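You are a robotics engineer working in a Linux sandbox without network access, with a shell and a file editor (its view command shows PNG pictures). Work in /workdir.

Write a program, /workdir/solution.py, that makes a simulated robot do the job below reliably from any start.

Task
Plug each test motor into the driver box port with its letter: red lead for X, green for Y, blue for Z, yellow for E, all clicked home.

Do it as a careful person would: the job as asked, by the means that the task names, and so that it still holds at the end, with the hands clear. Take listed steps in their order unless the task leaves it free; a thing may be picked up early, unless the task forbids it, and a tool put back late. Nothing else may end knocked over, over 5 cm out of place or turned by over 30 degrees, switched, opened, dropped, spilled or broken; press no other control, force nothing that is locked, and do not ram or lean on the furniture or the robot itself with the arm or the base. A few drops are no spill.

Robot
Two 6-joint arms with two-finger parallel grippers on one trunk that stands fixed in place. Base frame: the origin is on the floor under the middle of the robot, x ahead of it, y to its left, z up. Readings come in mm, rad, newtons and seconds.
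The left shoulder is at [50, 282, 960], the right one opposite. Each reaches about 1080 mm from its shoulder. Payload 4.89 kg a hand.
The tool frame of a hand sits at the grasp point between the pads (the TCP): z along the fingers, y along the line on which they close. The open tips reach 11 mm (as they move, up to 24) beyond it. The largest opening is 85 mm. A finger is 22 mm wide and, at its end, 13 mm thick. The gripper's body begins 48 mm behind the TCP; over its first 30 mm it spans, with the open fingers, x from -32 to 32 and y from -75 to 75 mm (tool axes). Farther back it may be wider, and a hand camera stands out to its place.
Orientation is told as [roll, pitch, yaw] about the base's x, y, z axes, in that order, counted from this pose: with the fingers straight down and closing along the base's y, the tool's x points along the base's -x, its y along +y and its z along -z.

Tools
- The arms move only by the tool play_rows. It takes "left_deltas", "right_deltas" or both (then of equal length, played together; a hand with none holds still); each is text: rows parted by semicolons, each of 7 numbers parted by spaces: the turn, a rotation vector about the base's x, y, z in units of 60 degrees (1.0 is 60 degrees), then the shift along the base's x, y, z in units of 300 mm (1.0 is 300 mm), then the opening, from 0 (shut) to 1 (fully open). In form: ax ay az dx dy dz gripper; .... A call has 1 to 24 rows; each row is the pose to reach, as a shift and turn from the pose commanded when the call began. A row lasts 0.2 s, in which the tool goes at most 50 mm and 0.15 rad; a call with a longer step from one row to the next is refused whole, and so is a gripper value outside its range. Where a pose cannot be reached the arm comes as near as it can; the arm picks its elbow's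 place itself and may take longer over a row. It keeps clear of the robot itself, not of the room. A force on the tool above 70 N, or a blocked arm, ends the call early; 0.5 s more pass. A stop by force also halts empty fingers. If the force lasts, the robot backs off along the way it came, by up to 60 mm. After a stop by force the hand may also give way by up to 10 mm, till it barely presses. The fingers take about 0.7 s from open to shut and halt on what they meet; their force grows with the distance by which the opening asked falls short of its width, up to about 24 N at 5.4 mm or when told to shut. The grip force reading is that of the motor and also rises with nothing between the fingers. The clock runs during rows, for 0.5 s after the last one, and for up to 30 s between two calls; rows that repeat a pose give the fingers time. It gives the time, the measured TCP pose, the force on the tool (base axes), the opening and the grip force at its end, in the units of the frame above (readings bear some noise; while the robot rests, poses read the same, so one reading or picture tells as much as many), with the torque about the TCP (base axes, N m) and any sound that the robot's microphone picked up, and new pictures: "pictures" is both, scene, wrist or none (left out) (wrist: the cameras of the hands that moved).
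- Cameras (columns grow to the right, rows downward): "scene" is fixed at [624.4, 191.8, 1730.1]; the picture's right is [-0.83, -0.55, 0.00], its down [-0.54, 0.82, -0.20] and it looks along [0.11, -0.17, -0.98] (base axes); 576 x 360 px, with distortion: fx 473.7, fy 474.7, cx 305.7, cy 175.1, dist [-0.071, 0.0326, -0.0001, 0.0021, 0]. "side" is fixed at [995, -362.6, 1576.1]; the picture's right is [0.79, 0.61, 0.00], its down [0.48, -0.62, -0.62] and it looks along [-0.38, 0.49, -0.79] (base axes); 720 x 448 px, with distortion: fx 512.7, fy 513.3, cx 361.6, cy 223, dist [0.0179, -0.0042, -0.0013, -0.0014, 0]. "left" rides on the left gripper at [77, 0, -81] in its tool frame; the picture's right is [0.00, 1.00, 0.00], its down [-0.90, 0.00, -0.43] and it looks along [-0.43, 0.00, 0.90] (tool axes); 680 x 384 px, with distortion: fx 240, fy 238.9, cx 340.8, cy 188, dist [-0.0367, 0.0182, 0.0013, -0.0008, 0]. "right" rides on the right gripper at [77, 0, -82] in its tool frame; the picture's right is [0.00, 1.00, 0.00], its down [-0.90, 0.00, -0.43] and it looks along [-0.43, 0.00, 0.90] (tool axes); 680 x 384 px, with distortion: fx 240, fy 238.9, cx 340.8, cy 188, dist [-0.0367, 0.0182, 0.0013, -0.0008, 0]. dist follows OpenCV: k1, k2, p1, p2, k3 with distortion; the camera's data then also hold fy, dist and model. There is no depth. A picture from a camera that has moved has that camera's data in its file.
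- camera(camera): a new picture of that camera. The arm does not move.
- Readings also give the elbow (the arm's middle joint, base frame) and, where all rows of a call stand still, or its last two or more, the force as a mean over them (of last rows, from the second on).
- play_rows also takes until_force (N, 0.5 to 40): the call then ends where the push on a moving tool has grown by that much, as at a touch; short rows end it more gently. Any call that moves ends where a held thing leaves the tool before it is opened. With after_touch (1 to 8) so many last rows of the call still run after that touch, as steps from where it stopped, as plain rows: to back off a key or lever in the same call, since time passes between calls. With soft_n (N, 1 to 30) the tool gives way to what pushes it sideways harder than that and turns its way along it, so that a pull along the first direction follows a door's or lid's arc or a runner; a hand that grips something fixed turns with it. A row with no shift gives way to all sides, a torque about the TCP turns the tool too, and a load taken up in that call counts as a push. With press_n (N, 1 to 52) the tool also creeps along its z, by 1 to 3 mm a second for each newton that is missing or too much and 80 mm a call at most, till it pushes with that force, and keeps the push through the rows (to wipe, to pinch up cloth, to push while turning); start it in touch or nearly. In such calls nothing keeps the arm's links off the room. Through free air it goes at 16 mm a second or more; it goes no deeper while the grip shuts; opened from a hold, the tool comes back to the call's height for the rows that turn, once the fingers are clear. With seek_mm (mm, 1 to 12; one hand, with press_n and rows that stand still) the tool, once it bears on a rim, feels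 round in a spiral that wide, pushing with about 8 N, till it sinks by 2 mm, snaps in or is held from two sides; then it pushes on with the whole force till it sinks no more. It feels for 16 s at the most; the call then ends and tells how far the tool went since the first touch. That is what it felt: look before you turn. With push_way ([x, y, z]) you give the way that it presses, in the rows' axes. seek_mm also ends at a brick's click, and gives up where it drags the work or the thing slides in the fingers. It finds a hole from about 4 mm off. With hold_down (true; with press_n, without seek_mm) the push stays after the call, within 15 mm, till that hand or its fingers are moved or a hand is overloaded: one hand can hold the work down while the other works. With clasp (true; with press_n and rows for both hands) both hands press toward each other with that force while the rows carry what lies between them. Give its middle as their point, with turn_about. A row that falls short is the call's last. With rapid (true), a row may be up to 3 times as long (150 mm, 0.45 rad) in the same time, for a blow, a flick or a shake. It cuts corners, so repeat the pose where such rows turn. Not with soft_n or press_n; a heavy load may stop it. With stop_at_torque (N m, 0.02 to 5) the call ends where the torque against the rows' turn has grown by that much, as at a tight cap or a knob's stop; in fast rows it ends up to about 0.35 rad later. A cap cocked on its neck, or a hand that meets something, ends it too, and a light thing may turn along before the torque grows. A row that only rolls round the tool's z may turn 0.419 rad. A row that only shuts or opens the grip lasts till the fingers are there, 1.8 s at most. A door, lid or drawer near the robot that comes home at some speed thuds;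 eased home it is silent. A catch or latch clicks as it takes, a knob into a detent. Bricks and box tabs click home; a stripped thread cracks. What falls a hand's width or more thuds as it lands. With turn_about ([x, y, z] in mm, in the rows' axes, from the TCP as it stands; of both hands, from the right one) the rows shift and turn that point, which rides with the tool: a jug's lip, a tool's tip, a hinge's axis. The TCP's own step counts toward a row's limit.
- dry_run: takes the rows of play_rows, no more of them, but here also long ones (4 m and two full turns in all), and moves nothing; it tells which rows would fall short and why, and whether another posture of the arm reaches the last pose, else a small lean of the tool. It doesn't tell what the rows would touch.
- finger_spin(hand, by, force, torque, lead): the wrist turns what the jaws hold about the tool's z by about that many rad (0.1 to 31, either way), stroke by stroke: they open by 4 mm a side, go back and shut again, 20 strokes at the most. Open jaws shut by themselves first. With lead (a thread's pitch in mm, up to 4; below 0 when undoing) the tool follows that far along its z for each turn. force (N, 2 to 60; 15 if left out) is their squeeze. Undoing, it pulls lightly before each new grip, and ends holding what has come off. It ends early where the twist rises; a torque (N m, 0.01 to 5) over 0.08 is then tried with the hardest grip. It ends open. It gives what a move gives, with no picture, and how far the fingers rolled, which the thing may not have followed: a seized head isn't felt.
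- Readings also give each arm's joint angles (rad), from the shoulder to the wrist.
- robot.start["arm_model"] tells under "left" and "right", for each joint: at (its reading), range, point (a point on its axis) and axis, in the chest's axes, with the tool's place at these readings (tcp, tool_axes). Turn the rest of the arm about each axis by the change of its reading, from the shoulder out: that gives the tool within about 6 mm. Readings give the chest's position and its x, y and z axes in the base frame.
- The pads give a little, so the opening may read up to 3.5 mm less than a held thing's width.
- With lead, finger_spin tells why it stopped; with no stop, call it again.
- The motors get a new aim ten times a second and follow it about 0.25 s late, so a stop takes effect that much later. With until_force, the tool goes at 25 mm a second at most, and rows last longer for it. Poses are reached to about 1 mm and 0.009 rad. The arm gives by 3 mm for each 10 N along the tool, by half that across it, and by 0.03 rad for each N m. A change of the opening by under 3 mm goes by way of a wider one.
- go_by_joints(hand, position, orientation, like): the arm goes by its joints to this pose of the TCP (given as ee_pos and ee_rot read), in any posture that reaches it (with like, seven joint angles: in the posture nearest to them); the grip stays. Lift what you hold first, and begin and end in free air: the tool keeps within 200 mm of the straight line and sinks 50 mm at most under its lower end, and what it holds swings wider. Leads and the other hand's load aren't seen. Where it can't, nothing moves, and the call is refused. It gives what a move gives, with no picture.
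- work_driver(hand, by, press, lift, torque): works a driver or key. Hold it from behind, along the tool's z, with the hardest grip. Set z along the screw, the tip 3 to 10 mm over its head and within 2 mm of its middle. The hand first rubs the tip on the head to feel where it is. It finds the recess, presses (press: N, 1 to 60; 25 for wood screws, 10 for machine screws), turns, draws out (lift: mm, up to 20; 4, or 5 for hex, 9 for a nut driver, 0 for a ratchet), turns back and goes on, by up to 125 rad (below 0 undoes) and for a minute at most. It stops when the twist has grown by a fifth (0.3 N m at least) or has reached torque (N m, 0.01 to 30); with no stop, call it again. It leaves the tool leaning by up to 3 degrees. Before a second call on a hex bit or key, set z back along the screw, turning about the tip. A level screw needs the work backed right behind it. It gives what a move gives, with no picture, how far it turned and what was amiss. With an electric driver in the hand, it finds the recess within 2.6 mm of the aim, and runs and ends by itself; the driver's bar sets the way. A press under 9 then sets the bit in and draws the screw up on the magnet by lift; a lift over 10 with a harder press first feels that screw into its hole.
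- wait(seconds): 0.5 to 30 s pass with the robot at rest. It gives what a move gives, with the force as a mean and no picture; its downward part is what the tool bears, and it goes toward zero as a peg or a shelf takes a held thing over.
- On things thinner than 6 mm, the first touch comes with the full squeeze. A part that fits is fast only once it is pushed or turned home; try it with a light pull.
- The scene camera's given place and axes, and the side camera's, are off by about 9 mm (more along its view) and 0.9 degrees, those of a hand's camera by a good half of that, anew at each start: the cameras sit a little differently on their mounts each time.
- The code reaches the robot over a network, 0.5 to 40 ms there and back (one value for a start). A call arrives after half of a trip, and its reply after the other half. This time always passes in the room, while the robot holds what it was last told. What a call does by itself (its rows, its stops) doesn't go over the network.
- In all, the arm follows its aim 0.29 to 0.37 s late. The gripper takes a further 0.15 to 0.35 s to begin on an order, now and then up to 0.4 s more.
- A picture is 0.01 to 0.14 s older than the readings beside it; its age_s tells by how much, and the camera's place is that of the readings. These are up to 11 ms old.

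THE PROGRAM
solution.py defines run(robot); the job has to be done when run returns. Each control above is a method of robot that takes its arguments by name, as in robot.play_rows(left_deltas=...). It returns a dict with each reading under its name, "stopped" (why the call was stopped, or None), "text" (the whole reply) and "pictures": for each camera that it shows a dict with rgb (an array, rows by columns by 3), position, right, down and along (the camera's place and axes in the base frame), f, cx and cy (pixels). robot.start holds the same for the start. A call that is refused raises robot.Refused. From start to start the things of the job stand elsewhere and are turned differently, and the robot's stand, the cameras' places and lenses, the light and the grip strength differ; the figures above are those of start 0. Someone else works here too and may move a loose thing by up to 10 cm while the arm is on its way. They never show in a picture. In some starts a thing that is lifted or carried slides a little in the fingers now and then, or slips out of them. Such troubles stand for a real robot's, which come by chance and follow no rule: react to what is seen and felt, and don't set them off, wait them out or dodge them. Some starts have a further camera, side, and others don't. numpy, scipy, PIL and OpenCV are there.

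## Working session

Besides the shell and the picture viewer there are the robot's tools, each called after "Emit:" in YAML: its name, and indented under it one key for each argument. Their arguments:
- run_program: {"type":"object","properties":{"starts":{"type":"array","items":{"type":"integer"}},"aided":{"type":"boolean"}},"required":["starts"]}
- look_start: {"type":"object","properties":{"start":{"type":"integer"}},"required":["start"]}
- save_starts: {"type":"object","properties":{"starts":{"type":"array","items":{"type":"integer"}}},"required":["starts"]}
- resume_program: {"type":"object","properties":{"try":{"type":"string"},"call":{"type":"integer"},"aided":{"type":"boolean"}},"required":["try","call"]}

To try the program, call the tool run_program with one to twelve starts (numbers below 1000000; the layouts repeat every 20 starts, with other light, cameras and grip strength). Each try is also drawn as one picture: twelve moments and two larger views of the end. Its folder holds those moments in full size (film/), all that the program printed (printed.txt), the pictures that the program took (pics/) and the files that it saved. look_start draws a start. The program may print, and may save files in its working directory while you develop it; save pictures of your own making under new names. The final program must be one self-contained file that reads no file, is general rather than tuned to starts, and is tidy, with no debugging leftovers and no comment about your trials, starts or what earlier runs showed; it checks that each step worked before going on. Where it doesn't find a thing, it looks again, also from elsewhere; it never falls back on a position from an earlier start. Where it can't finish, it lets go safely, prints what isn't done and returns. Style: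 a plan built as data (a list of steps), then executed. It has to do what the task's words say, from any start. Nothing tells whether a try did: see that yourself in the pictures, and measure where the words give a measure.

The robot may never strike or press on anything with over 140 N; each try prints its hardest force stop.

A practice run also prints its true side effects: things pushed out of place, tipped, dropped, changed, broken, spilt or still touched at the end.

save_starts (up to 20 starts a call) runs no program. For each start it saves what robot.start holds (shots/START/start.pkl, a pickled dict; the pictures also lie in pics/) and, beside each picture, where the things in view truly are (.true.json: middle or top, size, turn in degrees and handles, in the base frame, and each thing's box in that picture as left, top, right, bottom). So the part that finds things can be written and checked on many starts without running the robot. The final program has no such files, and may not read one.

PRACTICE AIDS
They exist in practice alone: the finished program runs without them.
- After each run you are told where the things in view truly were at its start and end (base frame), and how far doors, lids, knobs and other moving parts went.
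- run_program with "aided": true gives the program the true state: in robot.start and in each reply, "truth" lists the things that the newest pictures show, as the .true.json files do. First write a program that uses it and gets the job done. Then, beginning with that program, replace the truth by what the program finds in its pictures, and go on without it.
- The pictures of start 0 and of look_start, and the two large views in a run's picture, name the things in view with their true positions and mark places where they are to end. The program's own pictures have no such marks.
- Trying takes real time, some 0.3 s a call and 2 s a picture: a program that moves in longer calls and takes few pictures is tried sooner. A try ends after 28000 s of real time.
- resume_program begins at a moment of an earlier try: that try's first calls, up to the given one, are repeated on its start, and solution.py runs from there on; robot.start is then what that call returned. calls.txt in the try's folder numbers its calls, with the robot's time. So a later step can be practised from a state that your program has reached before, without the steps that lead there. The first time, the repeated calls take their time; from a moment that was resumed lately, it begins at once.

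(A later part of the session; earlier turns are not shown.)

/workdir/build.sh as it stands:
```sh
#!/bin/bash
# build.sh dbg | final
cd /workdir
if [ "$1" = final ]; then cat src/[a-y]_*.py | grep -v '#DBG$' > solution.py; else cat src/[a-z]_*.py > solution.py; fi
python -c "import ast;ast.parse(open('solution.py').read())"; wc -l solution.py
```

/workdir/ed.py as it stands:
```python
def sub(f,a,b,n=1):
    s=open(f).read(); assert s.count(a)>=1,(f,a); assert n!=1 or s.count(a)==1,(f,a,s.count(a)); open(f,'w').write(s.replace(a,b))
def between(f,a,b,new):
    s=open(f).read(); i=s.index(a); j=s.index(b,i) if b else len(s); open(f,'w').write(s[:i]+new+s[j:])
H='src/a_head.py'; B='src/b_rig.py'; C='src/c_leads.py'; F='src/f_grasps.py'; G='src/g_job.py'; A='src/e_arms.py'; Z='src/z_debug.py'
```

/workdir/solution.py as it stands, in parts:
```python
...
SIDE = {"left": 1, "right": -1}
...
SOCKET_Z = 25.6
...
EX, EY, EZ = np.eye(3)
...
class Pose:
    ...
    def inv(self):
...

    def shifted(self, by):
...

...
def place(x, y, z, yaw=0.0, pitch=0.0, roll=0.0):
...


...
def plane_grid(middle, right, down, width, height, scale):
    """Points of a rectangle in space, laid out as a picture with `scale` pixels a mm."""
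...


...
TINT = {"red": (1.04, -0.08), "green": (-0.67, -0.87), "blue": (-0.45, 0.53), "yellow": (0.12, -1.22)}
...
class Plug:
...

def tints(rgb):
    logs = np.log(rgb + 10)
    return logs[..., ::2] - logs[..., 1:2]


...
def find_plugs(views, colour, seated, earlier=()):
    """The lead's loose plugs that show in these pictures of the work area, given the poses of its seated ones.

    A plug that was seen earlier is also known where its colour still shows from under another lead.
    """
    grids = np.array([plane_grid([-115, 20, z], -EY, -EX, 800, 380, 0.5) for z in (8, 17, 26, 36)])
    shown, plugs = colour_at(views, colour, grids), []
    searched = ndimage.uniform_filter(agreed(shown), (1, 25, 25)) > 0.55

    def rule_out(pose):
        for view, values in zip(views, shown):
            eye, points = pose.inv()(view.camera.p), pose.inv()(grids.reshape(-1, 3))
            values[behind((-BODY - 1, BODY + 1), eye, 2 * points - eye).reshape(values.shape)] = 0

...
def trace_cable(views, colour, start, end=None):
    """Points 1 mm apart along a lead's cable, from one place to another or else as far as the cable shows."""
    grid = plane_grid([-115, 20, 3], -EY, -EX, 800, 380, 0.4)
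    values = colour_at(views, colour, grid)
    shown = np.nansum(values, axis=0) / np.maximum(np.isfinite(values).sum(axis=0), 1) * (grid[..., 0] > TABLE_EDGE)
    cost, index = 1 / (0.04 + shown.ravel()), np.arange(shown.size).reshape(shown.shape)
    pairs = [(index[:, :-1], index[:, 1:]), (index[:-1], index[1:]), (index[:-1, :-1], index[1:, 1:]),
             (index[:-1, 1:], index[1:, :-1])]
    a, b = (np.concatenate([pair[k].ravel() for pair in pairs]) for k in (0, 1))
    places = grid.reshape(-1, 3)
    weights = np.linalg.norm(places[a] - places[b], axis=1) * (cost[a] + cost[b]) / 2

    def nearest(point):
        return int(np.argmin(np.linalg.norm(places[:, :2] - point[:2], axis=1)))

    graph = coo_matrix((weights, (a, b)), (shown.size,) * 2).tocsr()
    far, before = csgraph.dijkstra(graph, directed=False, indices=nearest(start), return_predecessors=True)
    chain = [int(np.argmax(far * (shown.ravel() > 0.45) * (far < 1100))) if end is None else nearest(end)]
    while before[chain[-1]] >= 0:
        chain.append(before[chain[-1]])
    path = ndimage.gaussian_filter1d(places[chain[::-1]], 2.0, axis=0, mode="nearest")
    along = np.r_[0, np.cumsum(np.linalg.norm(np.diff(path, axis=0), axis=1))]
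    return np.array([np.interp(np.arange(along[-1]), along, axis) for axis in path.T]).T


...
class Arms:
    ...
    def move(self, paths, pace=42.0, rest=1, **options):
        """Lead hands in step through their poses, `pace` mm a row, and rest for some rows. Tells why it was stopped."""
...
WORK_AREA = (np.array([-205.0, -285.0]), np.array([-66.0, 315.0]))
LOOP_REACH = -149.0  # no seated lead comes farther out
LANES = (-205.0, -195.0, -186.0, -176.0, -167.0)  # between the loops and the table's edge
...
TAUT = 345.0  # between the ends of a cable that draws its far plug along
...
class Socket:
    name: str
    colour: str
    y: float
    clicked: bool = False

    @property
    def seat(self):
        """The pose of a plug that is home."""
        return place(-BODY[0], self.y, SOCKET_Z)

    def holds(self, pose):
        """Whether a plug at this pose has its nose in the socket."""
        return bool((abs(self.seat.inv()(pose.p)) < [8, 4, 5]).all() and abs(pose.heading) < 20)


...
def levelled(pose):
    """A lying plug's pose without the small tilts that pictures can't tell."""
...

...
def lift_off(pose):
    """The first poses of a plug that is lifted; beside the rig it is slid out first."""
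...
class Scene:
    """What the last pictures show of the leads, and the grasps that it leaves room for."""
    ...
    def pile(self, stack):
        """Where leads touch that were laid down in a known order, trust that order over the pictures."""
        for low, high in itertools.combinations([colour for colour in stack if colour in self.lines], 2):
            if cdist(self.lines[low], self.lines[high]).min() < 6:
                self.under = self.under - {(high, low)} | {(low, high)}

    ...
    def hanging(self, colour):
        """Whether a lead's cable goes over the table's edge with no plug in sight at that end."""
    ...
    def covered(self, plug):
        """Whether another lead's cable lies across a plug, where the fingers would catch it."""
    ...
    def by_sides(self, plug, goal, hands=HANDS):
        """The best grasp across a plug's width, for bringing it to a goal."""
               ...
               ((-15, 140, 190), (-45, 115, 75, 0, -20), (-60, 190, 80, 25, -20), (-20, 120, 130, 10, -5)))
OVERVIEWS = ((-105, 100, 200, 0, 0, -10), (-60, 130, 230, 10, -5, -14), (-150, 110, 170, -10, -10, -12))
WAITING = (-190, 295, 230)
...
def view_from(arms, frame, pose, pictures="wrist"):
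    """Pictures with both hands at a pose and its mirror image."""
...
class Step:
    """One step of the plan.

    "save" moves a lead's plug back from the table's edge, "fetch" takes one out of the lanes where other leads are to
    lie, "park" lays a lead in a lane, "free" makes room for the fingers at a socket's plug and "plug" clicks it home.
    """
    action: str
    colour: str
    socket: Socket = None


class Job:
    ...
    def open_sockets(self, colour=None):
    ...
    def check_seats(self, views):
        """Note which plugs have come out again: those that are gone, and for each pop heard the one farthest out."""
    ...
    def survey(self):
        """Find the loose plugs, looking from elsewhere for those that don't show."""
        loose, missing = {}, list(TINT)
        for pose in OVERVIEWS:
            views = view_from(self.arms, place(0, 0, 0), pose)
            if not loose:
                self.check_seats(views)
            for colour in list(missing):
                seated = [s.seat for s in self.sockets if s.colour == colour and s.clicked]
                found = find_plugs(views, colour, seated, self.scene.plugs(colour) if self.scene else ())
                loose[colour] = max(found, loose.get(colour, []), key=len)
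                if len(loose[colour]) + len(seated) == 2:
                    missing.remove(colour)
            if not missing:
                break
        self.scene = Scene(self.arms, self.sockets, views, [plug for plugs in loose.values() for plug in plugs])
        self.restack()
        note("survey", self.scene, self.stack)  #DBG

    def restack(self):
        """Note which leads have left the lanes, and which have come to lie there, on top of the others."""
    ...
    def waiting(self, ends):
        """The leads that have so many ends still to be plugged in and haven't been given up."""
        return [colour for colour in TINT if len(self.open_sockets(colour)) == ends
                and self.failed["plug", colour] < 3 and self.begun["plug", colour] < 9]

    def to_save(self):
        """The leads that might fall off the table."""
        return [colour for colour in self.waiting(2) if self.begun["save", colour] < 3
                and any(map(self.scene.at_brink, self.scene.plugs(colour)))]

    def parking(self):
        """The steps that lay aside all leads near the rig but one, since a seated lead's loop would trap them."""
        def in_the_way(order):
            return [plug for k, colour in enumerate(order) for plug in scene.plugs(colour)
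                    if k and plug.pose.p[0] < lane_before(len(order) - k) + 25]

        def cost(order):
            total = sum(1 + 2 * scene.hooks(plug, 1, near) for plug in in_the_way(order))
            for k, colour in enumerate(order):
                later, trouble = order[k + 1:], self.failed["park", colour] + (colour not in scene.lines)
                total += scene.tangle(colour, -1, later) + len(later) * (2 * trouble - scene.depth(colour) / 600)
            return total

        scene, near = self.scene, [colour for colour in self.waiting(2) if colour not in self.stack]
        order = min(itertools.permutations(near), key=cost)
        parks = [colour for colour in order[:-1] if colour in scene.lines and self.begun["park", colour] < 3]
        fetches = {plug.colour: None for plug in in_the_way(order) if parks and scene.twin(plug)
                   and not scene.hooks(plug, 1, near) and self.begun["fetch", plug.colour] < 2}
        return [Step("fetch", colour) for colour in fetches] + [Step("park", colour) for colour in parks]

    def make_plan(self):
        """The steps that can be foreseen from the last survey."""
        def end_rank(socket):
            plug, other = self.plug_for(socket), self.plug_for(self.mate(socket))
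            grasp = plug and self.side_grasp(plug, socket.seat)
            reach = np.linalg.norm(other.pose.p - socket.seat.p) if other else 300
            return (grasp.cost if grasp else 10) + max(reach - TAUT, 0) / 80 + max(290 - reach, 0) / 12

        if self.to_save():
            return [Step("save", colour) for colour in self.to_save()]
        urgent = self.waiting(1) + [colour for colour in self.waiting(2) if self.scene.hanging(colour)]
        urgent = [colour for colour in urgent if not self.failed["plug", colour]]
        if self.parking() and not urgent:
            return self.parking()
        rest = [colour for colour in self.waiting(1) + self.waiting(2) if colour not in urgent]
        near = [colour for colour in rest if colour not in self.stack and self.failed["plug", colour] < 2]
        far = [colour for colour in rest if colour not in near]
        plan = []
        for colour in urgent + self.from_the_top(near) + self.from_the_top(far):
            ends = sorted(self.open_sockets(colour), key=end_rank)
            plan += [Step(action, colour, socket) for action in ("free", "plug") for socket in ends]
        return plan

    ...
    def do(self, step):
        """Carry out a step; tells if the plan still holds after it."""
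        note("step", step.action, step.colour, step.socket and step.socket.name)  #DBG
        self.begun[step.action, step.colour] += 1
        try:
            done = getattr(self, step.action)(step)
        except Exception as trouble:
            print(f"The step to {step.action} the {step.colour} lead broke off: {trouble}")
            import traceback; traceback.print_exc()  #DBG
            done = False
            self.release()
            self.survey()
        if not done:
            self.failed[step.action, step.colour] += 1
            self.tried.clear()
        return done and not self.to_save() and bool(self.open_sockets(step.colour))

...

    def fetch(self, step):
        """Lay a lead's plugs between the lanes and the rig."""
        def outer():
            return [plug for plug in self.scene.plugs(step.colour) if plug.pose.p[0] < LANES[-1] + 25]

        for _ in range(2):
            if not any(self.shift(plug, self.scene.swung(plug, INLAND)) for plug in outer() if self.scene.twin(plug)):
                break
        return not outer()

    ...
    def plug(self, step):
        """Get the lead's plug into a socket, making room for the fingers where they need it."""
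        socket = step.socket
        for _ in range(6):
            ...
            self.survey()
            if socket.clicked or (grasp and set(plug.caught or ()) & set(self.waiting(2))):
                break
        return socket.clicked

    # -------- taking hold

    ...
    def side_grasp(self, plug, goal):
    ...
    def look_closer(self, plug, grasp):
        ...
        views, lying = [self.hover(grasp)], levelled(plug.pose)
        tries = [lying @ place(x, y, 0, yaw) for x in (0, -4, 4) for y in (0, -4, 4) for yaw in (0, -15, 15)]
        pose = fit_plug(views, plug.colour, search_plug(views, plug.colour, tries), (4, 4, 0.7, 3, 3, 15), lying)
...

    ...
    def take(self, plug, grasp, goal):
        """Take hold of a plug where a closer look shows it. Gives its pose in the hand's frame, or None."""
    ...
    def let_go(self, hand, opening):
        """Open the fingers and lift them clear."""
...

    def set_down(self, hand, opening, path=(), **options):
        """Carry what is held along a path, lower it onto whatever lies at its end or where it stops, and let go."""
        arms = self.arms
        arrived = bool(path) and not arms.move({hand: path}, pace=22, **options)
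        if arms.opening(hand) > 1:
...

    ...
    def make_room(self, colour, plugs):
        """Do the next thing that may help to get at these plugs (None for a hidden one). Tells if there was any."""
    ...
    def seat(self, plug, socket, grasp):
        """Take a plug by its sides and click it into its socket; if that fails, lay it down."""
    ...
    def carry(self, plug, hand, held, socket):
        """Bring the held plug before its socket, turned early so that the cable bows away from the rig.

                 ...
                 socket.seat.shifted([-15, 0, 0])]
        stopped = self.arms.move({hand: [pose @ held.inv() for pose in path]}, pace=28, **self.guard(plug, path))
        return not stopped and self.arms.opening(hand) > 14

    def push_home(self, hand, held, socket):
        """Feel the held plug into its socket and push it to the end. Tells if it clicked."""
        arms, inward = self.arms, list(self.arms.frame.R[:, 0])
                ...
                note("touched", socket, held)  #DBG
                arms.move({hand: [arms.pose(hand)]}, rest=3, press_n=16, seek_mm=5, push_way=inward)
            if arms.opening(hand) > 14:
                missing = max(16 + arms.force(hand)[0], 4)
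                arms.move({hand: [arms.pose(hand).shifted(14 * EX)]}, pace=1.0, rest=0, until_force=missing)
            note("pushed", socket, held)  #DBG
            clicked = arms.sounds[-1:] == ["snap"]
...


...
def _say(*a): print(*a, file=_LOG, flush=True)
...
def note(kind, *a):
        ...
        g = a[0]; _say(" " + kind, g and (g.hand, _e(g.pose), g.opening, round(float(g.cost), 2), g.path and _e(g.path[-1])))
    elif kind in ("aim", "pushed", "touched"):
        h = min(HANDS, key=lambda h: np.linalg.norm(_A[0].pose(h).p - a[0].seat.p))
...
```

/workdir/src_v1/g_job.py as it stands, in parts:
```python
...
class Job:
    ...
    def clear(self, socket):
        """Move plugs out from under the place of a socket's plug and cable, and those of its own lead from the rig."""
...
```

```bash
cd /workdir && cat > p1.py <<'EOF'
from ed import *
# square the plug after the seek
sub(G,'''                arms.move({hand: [arms.pose(hand)]}, rest=3, press_n=16, seek_mm=5, push_way=inward)
''','''                arms.move({hand: [arms.pose(hand)]}, rest=3, press_n=16, seek_mm=5, push_way=inward)
                note("sought", socket, held)  #DBG
                mouth = arms.pose(hand).inv()([0, socket.y, SOCKET_Z])
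                arms.move({hand: [Pose(arms.pose(hand)(mouth) - home.R @ mouth, home.R)]}, rest=2)
''')
sub(Z,'("aim", "pushed", "touched")','("aim", "pushed", "touched", "sought")')
sub(G,'''        """Feel the held plug into its socket and push it to the end. Tells if it clicked."""''','''        """Feel the held plug into its socket, set it square again and push it to the end. Tells if it clicked."""''')
# carry: turn later when the other plug is loose in a lane
between(G,'''        """Bring the held plug before its socket''','''        stopped = self.arms.move({hand: [pose @ held.inv()''','''        """Bring the held plug before its socket, turned so that the cable bows away from the rig but stays on the table.

        A lead that lies too far aside is first drawn along its lane, or its other plug would be towed into the loops.
        """
        start, mate, twin = self.arms.pose(hand) @ held, self.mate(socket), self.scene.twin(plug)
        path = lift_off(start)
        path.append((path[-1] @ place(-10, 0, 0)).shifted([-5, 0, 30]))
        if twin and twin.pose.p[0] < LOOP_REACH:
            way = np.copysign(1, socket.y - mate.y)
            if np.linalg.norm(twin.pose.p - socket.seat.p) > TAUT + 15:
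                y = np.clip(socket.y + way * 85, WORK_AREA[0][1], WORK_AREA[1][1])
                path.append(place(LANES[-1], y, 45, way * 90))
            path.append(place(-115, (path[-1].p[1] + socket.y) / 2, 56, path[-1].heading / 2))
        else:
            y = (start.p[1] + socket.y) / 2
            path.append(place(min(start.p[0], -100), np.clip(y, mate.y - 225, mate.y + 225) if mate.clicked else y, 56))
        path += [place(-75, socket.y, 48), socket.seat.shifted([-24, 0, 6]), socket.seat.shifted([-15, 0, 0])]
''')
# wider search
sub(C,"plane_grid([-115, 20, z], -EY, -EX, 800, 380, 0.5)","work_grid(z, 0.5)")
sub(C,"plane_grid([-115, 20, 3], -EY, -EX, 800, 380, 0.4)","work_grid(3, 0.4)")
sub(C,'''def tints(rgb):''','''def work_grid(z, scale):
    """Points at one height over all of the table on which the leads may lie."""
    return plane_grid([-115, 50, z], -EY, -EX, 900, 380, scale)


def tints(rgb):''')
sub(G,"for x in (0, -4, 4) for y in (0, -4, 4) for yaw","for x in (0, -4, 4, -8, 8) for y in (0, -4, 4) for yaw")
sub(G,"(-150, 110, 170, -10, -10, -12))","(-150, 110, 170, -10, -10, -12),\n             (-120, 250, 200, 0, 0, -5))")
between(G,'''        loose, missing = {}, list(TINT)''','''        self.restack()''','''        loose, missing, best = {colour: [] for colour in TINT}, list(TINT), None
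        for pose in OVERVIEWS:
            views = view_from(self.arms, place(0, 0, 0), pose)
            if not best:
                best = views
                self.check_seats(views)
            for colour in list(missing):
                seated = [s.seat for s in self.sockets if s.colour == colour and s.clicked]
                found = find_plugs(views, colour, seated, self.scene.plugs(colour) if self.scene else ())
                if len(found) > len(loose[colour]):
                    loose[colour], best = found, views
                if len(loose[colour]) + len(seated) == 2:
                    missing.remove(colour)
            if not missing:
                break
        self.scene = Scene(self.arms, self.sockets, best, [plug for plugs in loose.values() for plug in plugs])
''')
sub(F,"if cdist(self.lines[low], self.lines[high]).min() < 6:","if cdist(self.lines[low], self.lines[high]).min() < 12:")
# the other end next time
sub(F,"    clicked: bool = False\n","    clicked: bool = False\n    misses: int = 0\n")
sub(G,"            return (grasp.cost if grasp else 10) + max(reach - TAUT, 0) / 80 + max(290 - reach, 0) / 12",
"            drag = max(reach - TAUT, 0) / 80 + max(290 - reach, 0) / 12\n            return (grasp.cost if grasp else 10) + drag + 20 * socket.misses")
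sub(G,'''                break
        return socket.clicked
''','''                break
        socket.misses += not socket.clicked
        return socket.clicked
''')
# haul
sub(G,'''and self.failed["plug", colour] < 3 and self.begun["plug", colour] < 9]''','''and self.failed["plug", colour] < 5 and self.begun["plug", colour] < 12]''')
between(G,'''    def to_save(self):''','''    def parking(self):''','''    def rescues(self):
        """The steps for leads that are about to fall off the table, that hang from it or that can't be got at."""
        steps = [Step("save", colour) for colour in self.waiting(2) if self.begun["save", colour] < 3
                 and any(map(self.scene.at_brink, self.scene.plugs(colour)))]
        for colour in self.waiting(1) + self.waiting(2):
            due = 3 if self.scene.hanging(colour) else (self.failed["plug", colour] - 1) // 2
            if self.begun["haul", colour] < due:
                steps.append(Step("haul", colour))
        return steps

''')
between(G,'''        if self.to_save():
            return [Step("save"''','''        if self.parking() and not urgent:''','''        if self.rescues():
            return self.rescues()[:1]
        urgent = [colour for colour in self.waiting(1) if not self.failed["plug", colour]]
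''')
sub(G,"return done and not self.to_save() and","return done and not self.rescues() and")
sub(G,'''            if self.to_save():
                break''','''            if self.rescues():
                break''')
sub(G,"if socket.clicked or (grasp and set(plug.caught or ()) & set(self.waiting(2))):","if socket.clicked or self.rescues() or (grasp and set(plug.caught or ()) & set(self.waiting(2))):")
sub(G,'''    def fetch(self, step):''','''    def haul(self, step):
        """Lift a lead by one plug, out of its socket if need be, till it dangles, and lay it down afresh in a lane."""
        seated = [s for s in self.sockets if s.colour == step.colour and s.clicked]
        plugs = [Plug(step.colour, s.seat) for s in seated] or self.scene.plugs(step.colour)
        ways = [(grasp, plug) for plug in plugs for grasp in [self.scene.by_sides(plug, plug.pose)] if grasp]
        grasp, plug = min(ways, key=lambda way: way[0].cost + 5 * self.scene.covered(way[1]), default=(None, None))
        held = grasp and self.take(plug, grasp, plug.pose)
        if held:
            arms, hand, side, start = self.arms, grasp.hand, SIDE[grasp.hand], levelled(plug.pose)
            for socket in seated:
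                start, socket.clicked = start.shifted(-25 * EX), False
                arms.move({hand: [start @ held.inv()]}, pace=3)
                arms.sounds.clear()
            x, y = LANES[-2], np.clip(start.p[1], -250, 200)
            up = lift_off(start) + [place(min(start.p[0], -120), y, 150, start.heading / 2), place(x, y, DANGLING)]
            down = [place(x, side * (235 - (DANGLING - 22) * np.sin(a)), 22 + (DANGLING - 22) * np.cos(a), -side * 90)
                    for a in np.radians(np.linspace(7, 90, 8))]
            snagged = arms.move({hand: [pose @ held.inv() for pose in up]}, pace=22, until_force=5)
            self.set_down(hand, 22.0, [] if snagged else [pose @ held.inv() for pose in down], pace=14)
            self.stack = [colour for colour in self.stack if colour != step.colour]
        elif plug and not seated:
            self.make_room(step.colour, [plug])
        self.survey()
        return len(self.scene.plugs(step.colour)) == 2

    def fetch(self, step):''')
sub(G,"def set_down(self, hand, opening, path=(), **options):","def set_down(self, hand, opening, path=(), pace=22, **options):")
sub(G,"not arms.move({hand: path}, pace=22, **options)","not arms.move({hand: path}, pace=pace, **options)")
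sub(F,"FAR = ","DANGLING = 412.0  # a plug held this high has all of its lead off the table\nFAR = ")
sub(G,'''    "save" moves a lead's plug back from the table's edge, "fetch" takes one out of the lanes where other leads are to
    lie, "park" lays a lead in a lane, "free" makes room for the fingers at a socket's plug and "plug" clicks it home.
''','''    "fetch" takes a lead's plug out of the lanes where other leads are to lie, "park" lays a lead in a lane, "free" makes
    room for the fingers at a socket's plug and "plug" clicks it home. "save" moves a plug back from the table's edge,
    and "haul" lays a whole lead out afresh.
''')
EOF
python p1.py && ./build.sh dbg && awk 'length>120' src/[a-y]*.py; grep -n to_save src/*.py; cat > e2.py <<'EOF'

_work = Job.work
def work(self):
    """forced troubles, then the normal work"""
    self.survey(); a = self.arms
    mode = int(abs(self.scene.loose[0].pose.p[1])) % 2
    _plug = Job.plug; state = {"n": 0}
    def plug(job, step):
        ok = _plug(job, step)
        if ok and len(job.open_sockets(step.colour)) == 1:
            state["n"] += 1
            if state["n"] in (2, 4):
                p = job.scene.plugs(step.colour)
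                g = p and job.side_grasp(p[0], p[0].pose)
                held = g and job.take(p[0], g, p[0].pose)
                if held:
                    _say("FORCED HANG")
                    y = step.socket.y + np.clip(p[0].pose.p[1] - step.socket.y, -130, 130)
                    s = levelled(p[0].pose)
                    a.move({g.hand: [q @ held.inv() for q in (s.shifted(40 * EZ), place(-310, y, 40, np.sign(s.heading) * 120))]}, pace=20)
                    job.let_go(g.hand, 30.0); job.survey()
        return ok
    Job.plug = plug
    _work(self)
Job.work = work
EOF
cat e2.py >> solution.py
```

```text
1704 solution.py
    "fetch" takes a lead's plug out of the lanes where other leads are to lie, "park" lays a lead in a lane, "free" makes
        """Bring the held plug before its socket, turned so that the cable bows away from the rig but stays on the table.
```

Emit:
run_program:
  starts: [161,164,165,172]
  aided: true

```text
start 161: the program ran to its end; ended at 1095 s after 457 calls; force stops 0; side effects: blue lead a on the floor; blue lead b on the floor; picture: runs/021_start161/film.png
truly, at the start (base frame, mm): red motor lead middle [800.0, 98.0, 742.0]; red plug middle [812.0, 288.0, 746.0], turned -3.0 degrees; red plug middle [789.0, -91.0, 746.0], turned 177.0 degrees; green motor lead middle [761.0, 160.0, 743.0]; green plug middle [732.0, 341.0, 746.0], turned 21.0 degrees; green plug middle [715.0, -20.0, 746.0], turned 151.0 degrees; blue motor lead middle [720.0, 70.0, 742.0]; blue plug middle [694.0, 258.0, 746.0], turned 5.0 degrees; blue plug middle [730.0, -117.0, 746.0], turned 174.0 degrees; yellow motor lead middle [874.0, 73.0, 742.0]; yellow plug middle [866.0, 263.0, 746.0], turned 2.0 degrees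; yellow plug middle [881.0, -117.0, 746.0], turned -178.0 degrees; flank rib middle [737.0, -303.0, 778.0], turned -90.0 degrees; loin rib middle [737.0, -395.0, 773.0], turned -90.0 degrees; chest rib middle [849.0, -303.0, 781.0], turned -90.0 degrees
truly, at the end (base frame, mm): red motor lead middle [802.0, 15.0, 764.0]; red plug middle [880.0, -80.0, 766.0], turned -90.0 degrees; red plug middle [880.0, 127.0, 766.0], turned -90.0 degrees; green motor lead middle [790.0, 191.0, 754.0]; green plug middle [880.0, 295.0, 766.0], turned -90.0 degrees; green plug middle [880.0, 89.0, 766.0], turned -90.0 degrees; blue motor lead middle [774.0, 112.0, 16.0]; blue plug middle [893.0, 35.0, 9.0], turned 178.0 degrees; blue plug middle [655.0, 22.0, 8.0], turned -158.0 degrees; yellow motor lead middle [791.0, 111.0, 752.0]; yellow plug middle [880.0, 219.0, 766.0], turned -90.0 degrees; yellow plug middle [880.0, 12.0, 766.0], turned -90.0 degrees; flank rib middle [737.0, -303.0, 778.0], turned -90.0 degrees; chest rib middle [849.0, -303.0, 781.0], turned -90.0 degrees; neck frill middle [905.0, -307.0, 780.0], turned -90.0 degrees; loin rib middle [737.0, -395.0, 773.0], turned -90.0 degrees
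Not done: no plug is clicked home in port Z, motor Z.

start 164: the program ran to its end; ended at 1010 s after 420 calls; force stops 0; side effects: red lead a on the floor; red lead b on the floor; green lead a on the floor; green lead b on the floor; picture: runs/021_start164/film.png
truly, at the start (base frame, mm): red motor lead middle [791.0, 60.0, 742.0]; red plug middle [799.0, 250.0, 746.0], turned -2.0 degrees; red plug middle [783.0, -130.0, 746.0], turned 178.0 degrees; green motor lead middle [726.0, 178.0, 742.0]; green plug middle [750.0, 366.0, 746.0], turned -7.0 degrees; green plug middle [703.0, -11.0, 746.0], turned 173.0 degrees; blue motor lead middle [787.0, 238.0, 742.0]; blue plug middle [827.0, 424.0, 746.0], turned -12.0 degrees; blue plug middle [747.0, 53.0, 746.0], turned 168.0 degrees; yellow motor lead middle [817.0, 136.0, 742.0]; yellow plug middle [820.0, 326.0, 746.0], turned -4.0 degrees; yellow plug middle [821.0, -54.0, 746.0], turned -179.0 degrees; flank rib middle [737.0, -253.0, 778.0], turned -90.0 degrees; loin rib middle [737.0, -345.0, 773.0], turned -90.0 degrees
truly, at the end (base frame, mm): red motor lead middle [726.0, -141.0, 6.0]; red plug middle [866.0, -30.0, 6.0], turned 112.0 degrees; red plug middle [654.0, -296.0, 9.0], turned -24.0 degrees; green motor lead middle [615.0, 405.0, 7.0]; green plug middle [492.0, 342.0, 8.0], turned -4.0 degrees; green plug middle [736.0, 302.0, 8.0], turned 53.0 degrees; blue motor lead middle [791.0, 6.0, 753.0]; blue plug middle [880.0, 101.0, 766.0], turned -90.0 degrees; blue plug middle [880.0, -105.0, 766.0], turned -90.0 degrees; yellow motor lead middle [791.0, 161.0, 752.0]; yellow plug middle [880.0, 269.0, 766.0], turned -90.0 degrees; yellow plug middle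 [880.0, 63.0, 766.0], turned -90.0 degrees; flank rib middle [737.0, -253.0, 778.0], turned -90.0 degrees; chest rib middle [849.0, -253.0, 781.0], turned -90.0 degrees; neck frill middle [905.0, -257.0, 780.0], turned -90.0 degrees; loin rib middle [737.0, -345.0, 773.0], turned -90.0 degrees
Not done: no plug is clicked home in port X, port Y, motor Y, motor X.

start 165: the program ran to its end; ended at 512 s after 194 calls; force stops 0; side effects: green lead a on the floor; green lead b on the floor; picture: runs/021_start165/film.png
truly, at the start (base frame, mm): red motor lead middle [771.0, 135.0, 742.0]; red plug middle [747.0, 324.0, 746.0], turned 7.0 degrees; red plug middle [794.0, -53.0, 746.0], turned -173.0 degrees; green motor lead middle [705.0, -52.0, 742.0]; green plug middle [716.0, 138.0, 746.0], turned -3.0 degrees; green plug middle [694.0, -242.0, 746.0], turned 177.0 degrees; blue motor lead middle [726.0, 10.0, 742.0]; blue plug middle [735.0, 199.0, 746.0], turned -3.0 degrees; blue plug middle [717.0, -180.0, 746.0], turned 177.0 degrees; yellow motor lead middle [834.0, 46.0, 742.0]; yellow plug middle [840.0, 236.0, 746.0], turned -2.0 degrees; yellow plug middle [829.0, -144.0, 746.0], turned 178.0 degrees; flank rib middle [737.0, -303.0, 778.0], turned -90.0 degrees; loin rib middle [737.0, -395.0, 773.0], turned -90.0 degrees; chest rib middle [849.0, -303.0, 781.0], turned -90.0 degrees; small tail bone middle [737.0, -467.0, 767.0], turned -90.0 degrees
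truly, at the end (base frame, mm): red motor lead middle [790.0, 23.0, 754.0]; red plug middle [880.0, 127.0, 766.0], turned -90.0 degrees; red plug middle [880.0, -80.0, 766.0], turned -90.0 degrees; green motor lead middle [659.0, 303.0, 4.0]; green plug middle [498.0, 257.0, 11.0], turned -55.0 degrees; green plug middle [763.0, 206.0, 6.0], turned 10.0 degrees; blue motor lead middle [791.0, -45.0, 752.0]; blue plug middle [880.0, 50.0, 766.0], turned -90.0 degrees; blue plug middle [880.0, -156.0, 766.0], turned -90.0 degrees; yellow motor lead middle [791.0, 111.0, 752.0]; yellow plug middle [880.0, 219.0, 766.0], turned -90.0 degrees; yellow plug middle [880.0, 13.0, 766.0], turned -90.0 degrees; flank rib middle [737.0, -303.0, 778.0], turned -90.0 degrees; chest rib middle [849.0, -303.0, 781.0], turned -90.0 degrees; neck frill middle [905.0, -307.0, 780.0], turned -90.0 degrees; loin rib middle [737.0, -395.0, 773.0], turned -90.0 degrees
Not done: no plug is clicked home in port Y, motor Y.

start 172: the program ran to its end; ended at 647 s after 243 calls; force stops 0; side effects: blue lead a on the floor; blue lead b on the floor; yellow lead a on the floor; yellow lead b on the floor; picture: runs/021_start172/film.png
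truly, at the start (base frame, mm): red motor lead middle [858.0, -22.0, 742.0]; red plug middle [859.0, 168.0, 746.0], turned 0.0 degrees; red plug middle [857.0, -212.0, 746.0], turned 180.0 degrees; green motor lead middle [747.0, 8.0, 745.0]; green plug middle [721.0, 193.0, 746.0], turned 16.0 degrees; green plug middle [752.0, -181.0, 746.0], turned -178.0 degrees; blue motor lead middle [741.0, 74.0, 743.0]; blue plug middle [741.0, 263.0, 746.0], turned 1.0 degrees; blue plug middle [730.0, -113.0, 746.0], turned 166.0 degrees; yellow motor lead middle [814.0, -1.0, 742.0]; yellow plug middle [814.0, 189.0, 746.0], turned 0.0 degrees; yellow plug middle [815.0, -191.0, 746.0], turned -180.0 degrees; flank rib middle [737.0, -303.0, 778.0], turned -90.0 degrees; loin rib middle [737.0, -395.0, 773.0], turned -90.0 degrees; chest rib middle [849.0, -303.0, 781.0], turned -90.0 degrees; dinosaur spine middle [793.0, -425.0, 772.0], turned -90.0 degrees
truly, at the end (base frame, mm): red motor lead middle [791.0, 28.0, 753.0]; red plug middle [880.0, 127.0, 766.0], turned -90.0 degrees; red plug middle [880.0, -80.0, 767.0], turned -90.0 degrees; green motor lead middle [790.0, 191.0, 753.0]; green plug middle [880.0, 295.0, 766.0], turned -90.0 degrees; green plug middle [880.0, 89.0, 766.0], turned -90.0 degrees; blue motor lead middle [728.0, -147.0, 11.0]; blue plug middle [658.0, -187.0, 6.0], turned -30.0 degrees; blue plug middle [637.0, -173.0, 10.0], turned -163.0 degrees; yellow motor lead middle [652.0, 299.0, 7.0]; yellow plug middle [611.0, 481.0, 8.0], turned -150.0 degrees; yellow plug middle [731.0, 129.0, 8.0], turned 113.0 degrees; flank rib middle [737.0, -303.0, 778.0], turned -90.0 degrees; chest rib middle [849.0, -303.0, 781.0], turned -90.0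 degrees; neck frill middle [905.0, -307.0, 780.0], turned -90.0 degrees; loin rib middle [737.0, -395.0, 773.0], turned -90.0 degrees
Not done: no plug is clicked home in port Z, port E, motor E, motor Z.
```

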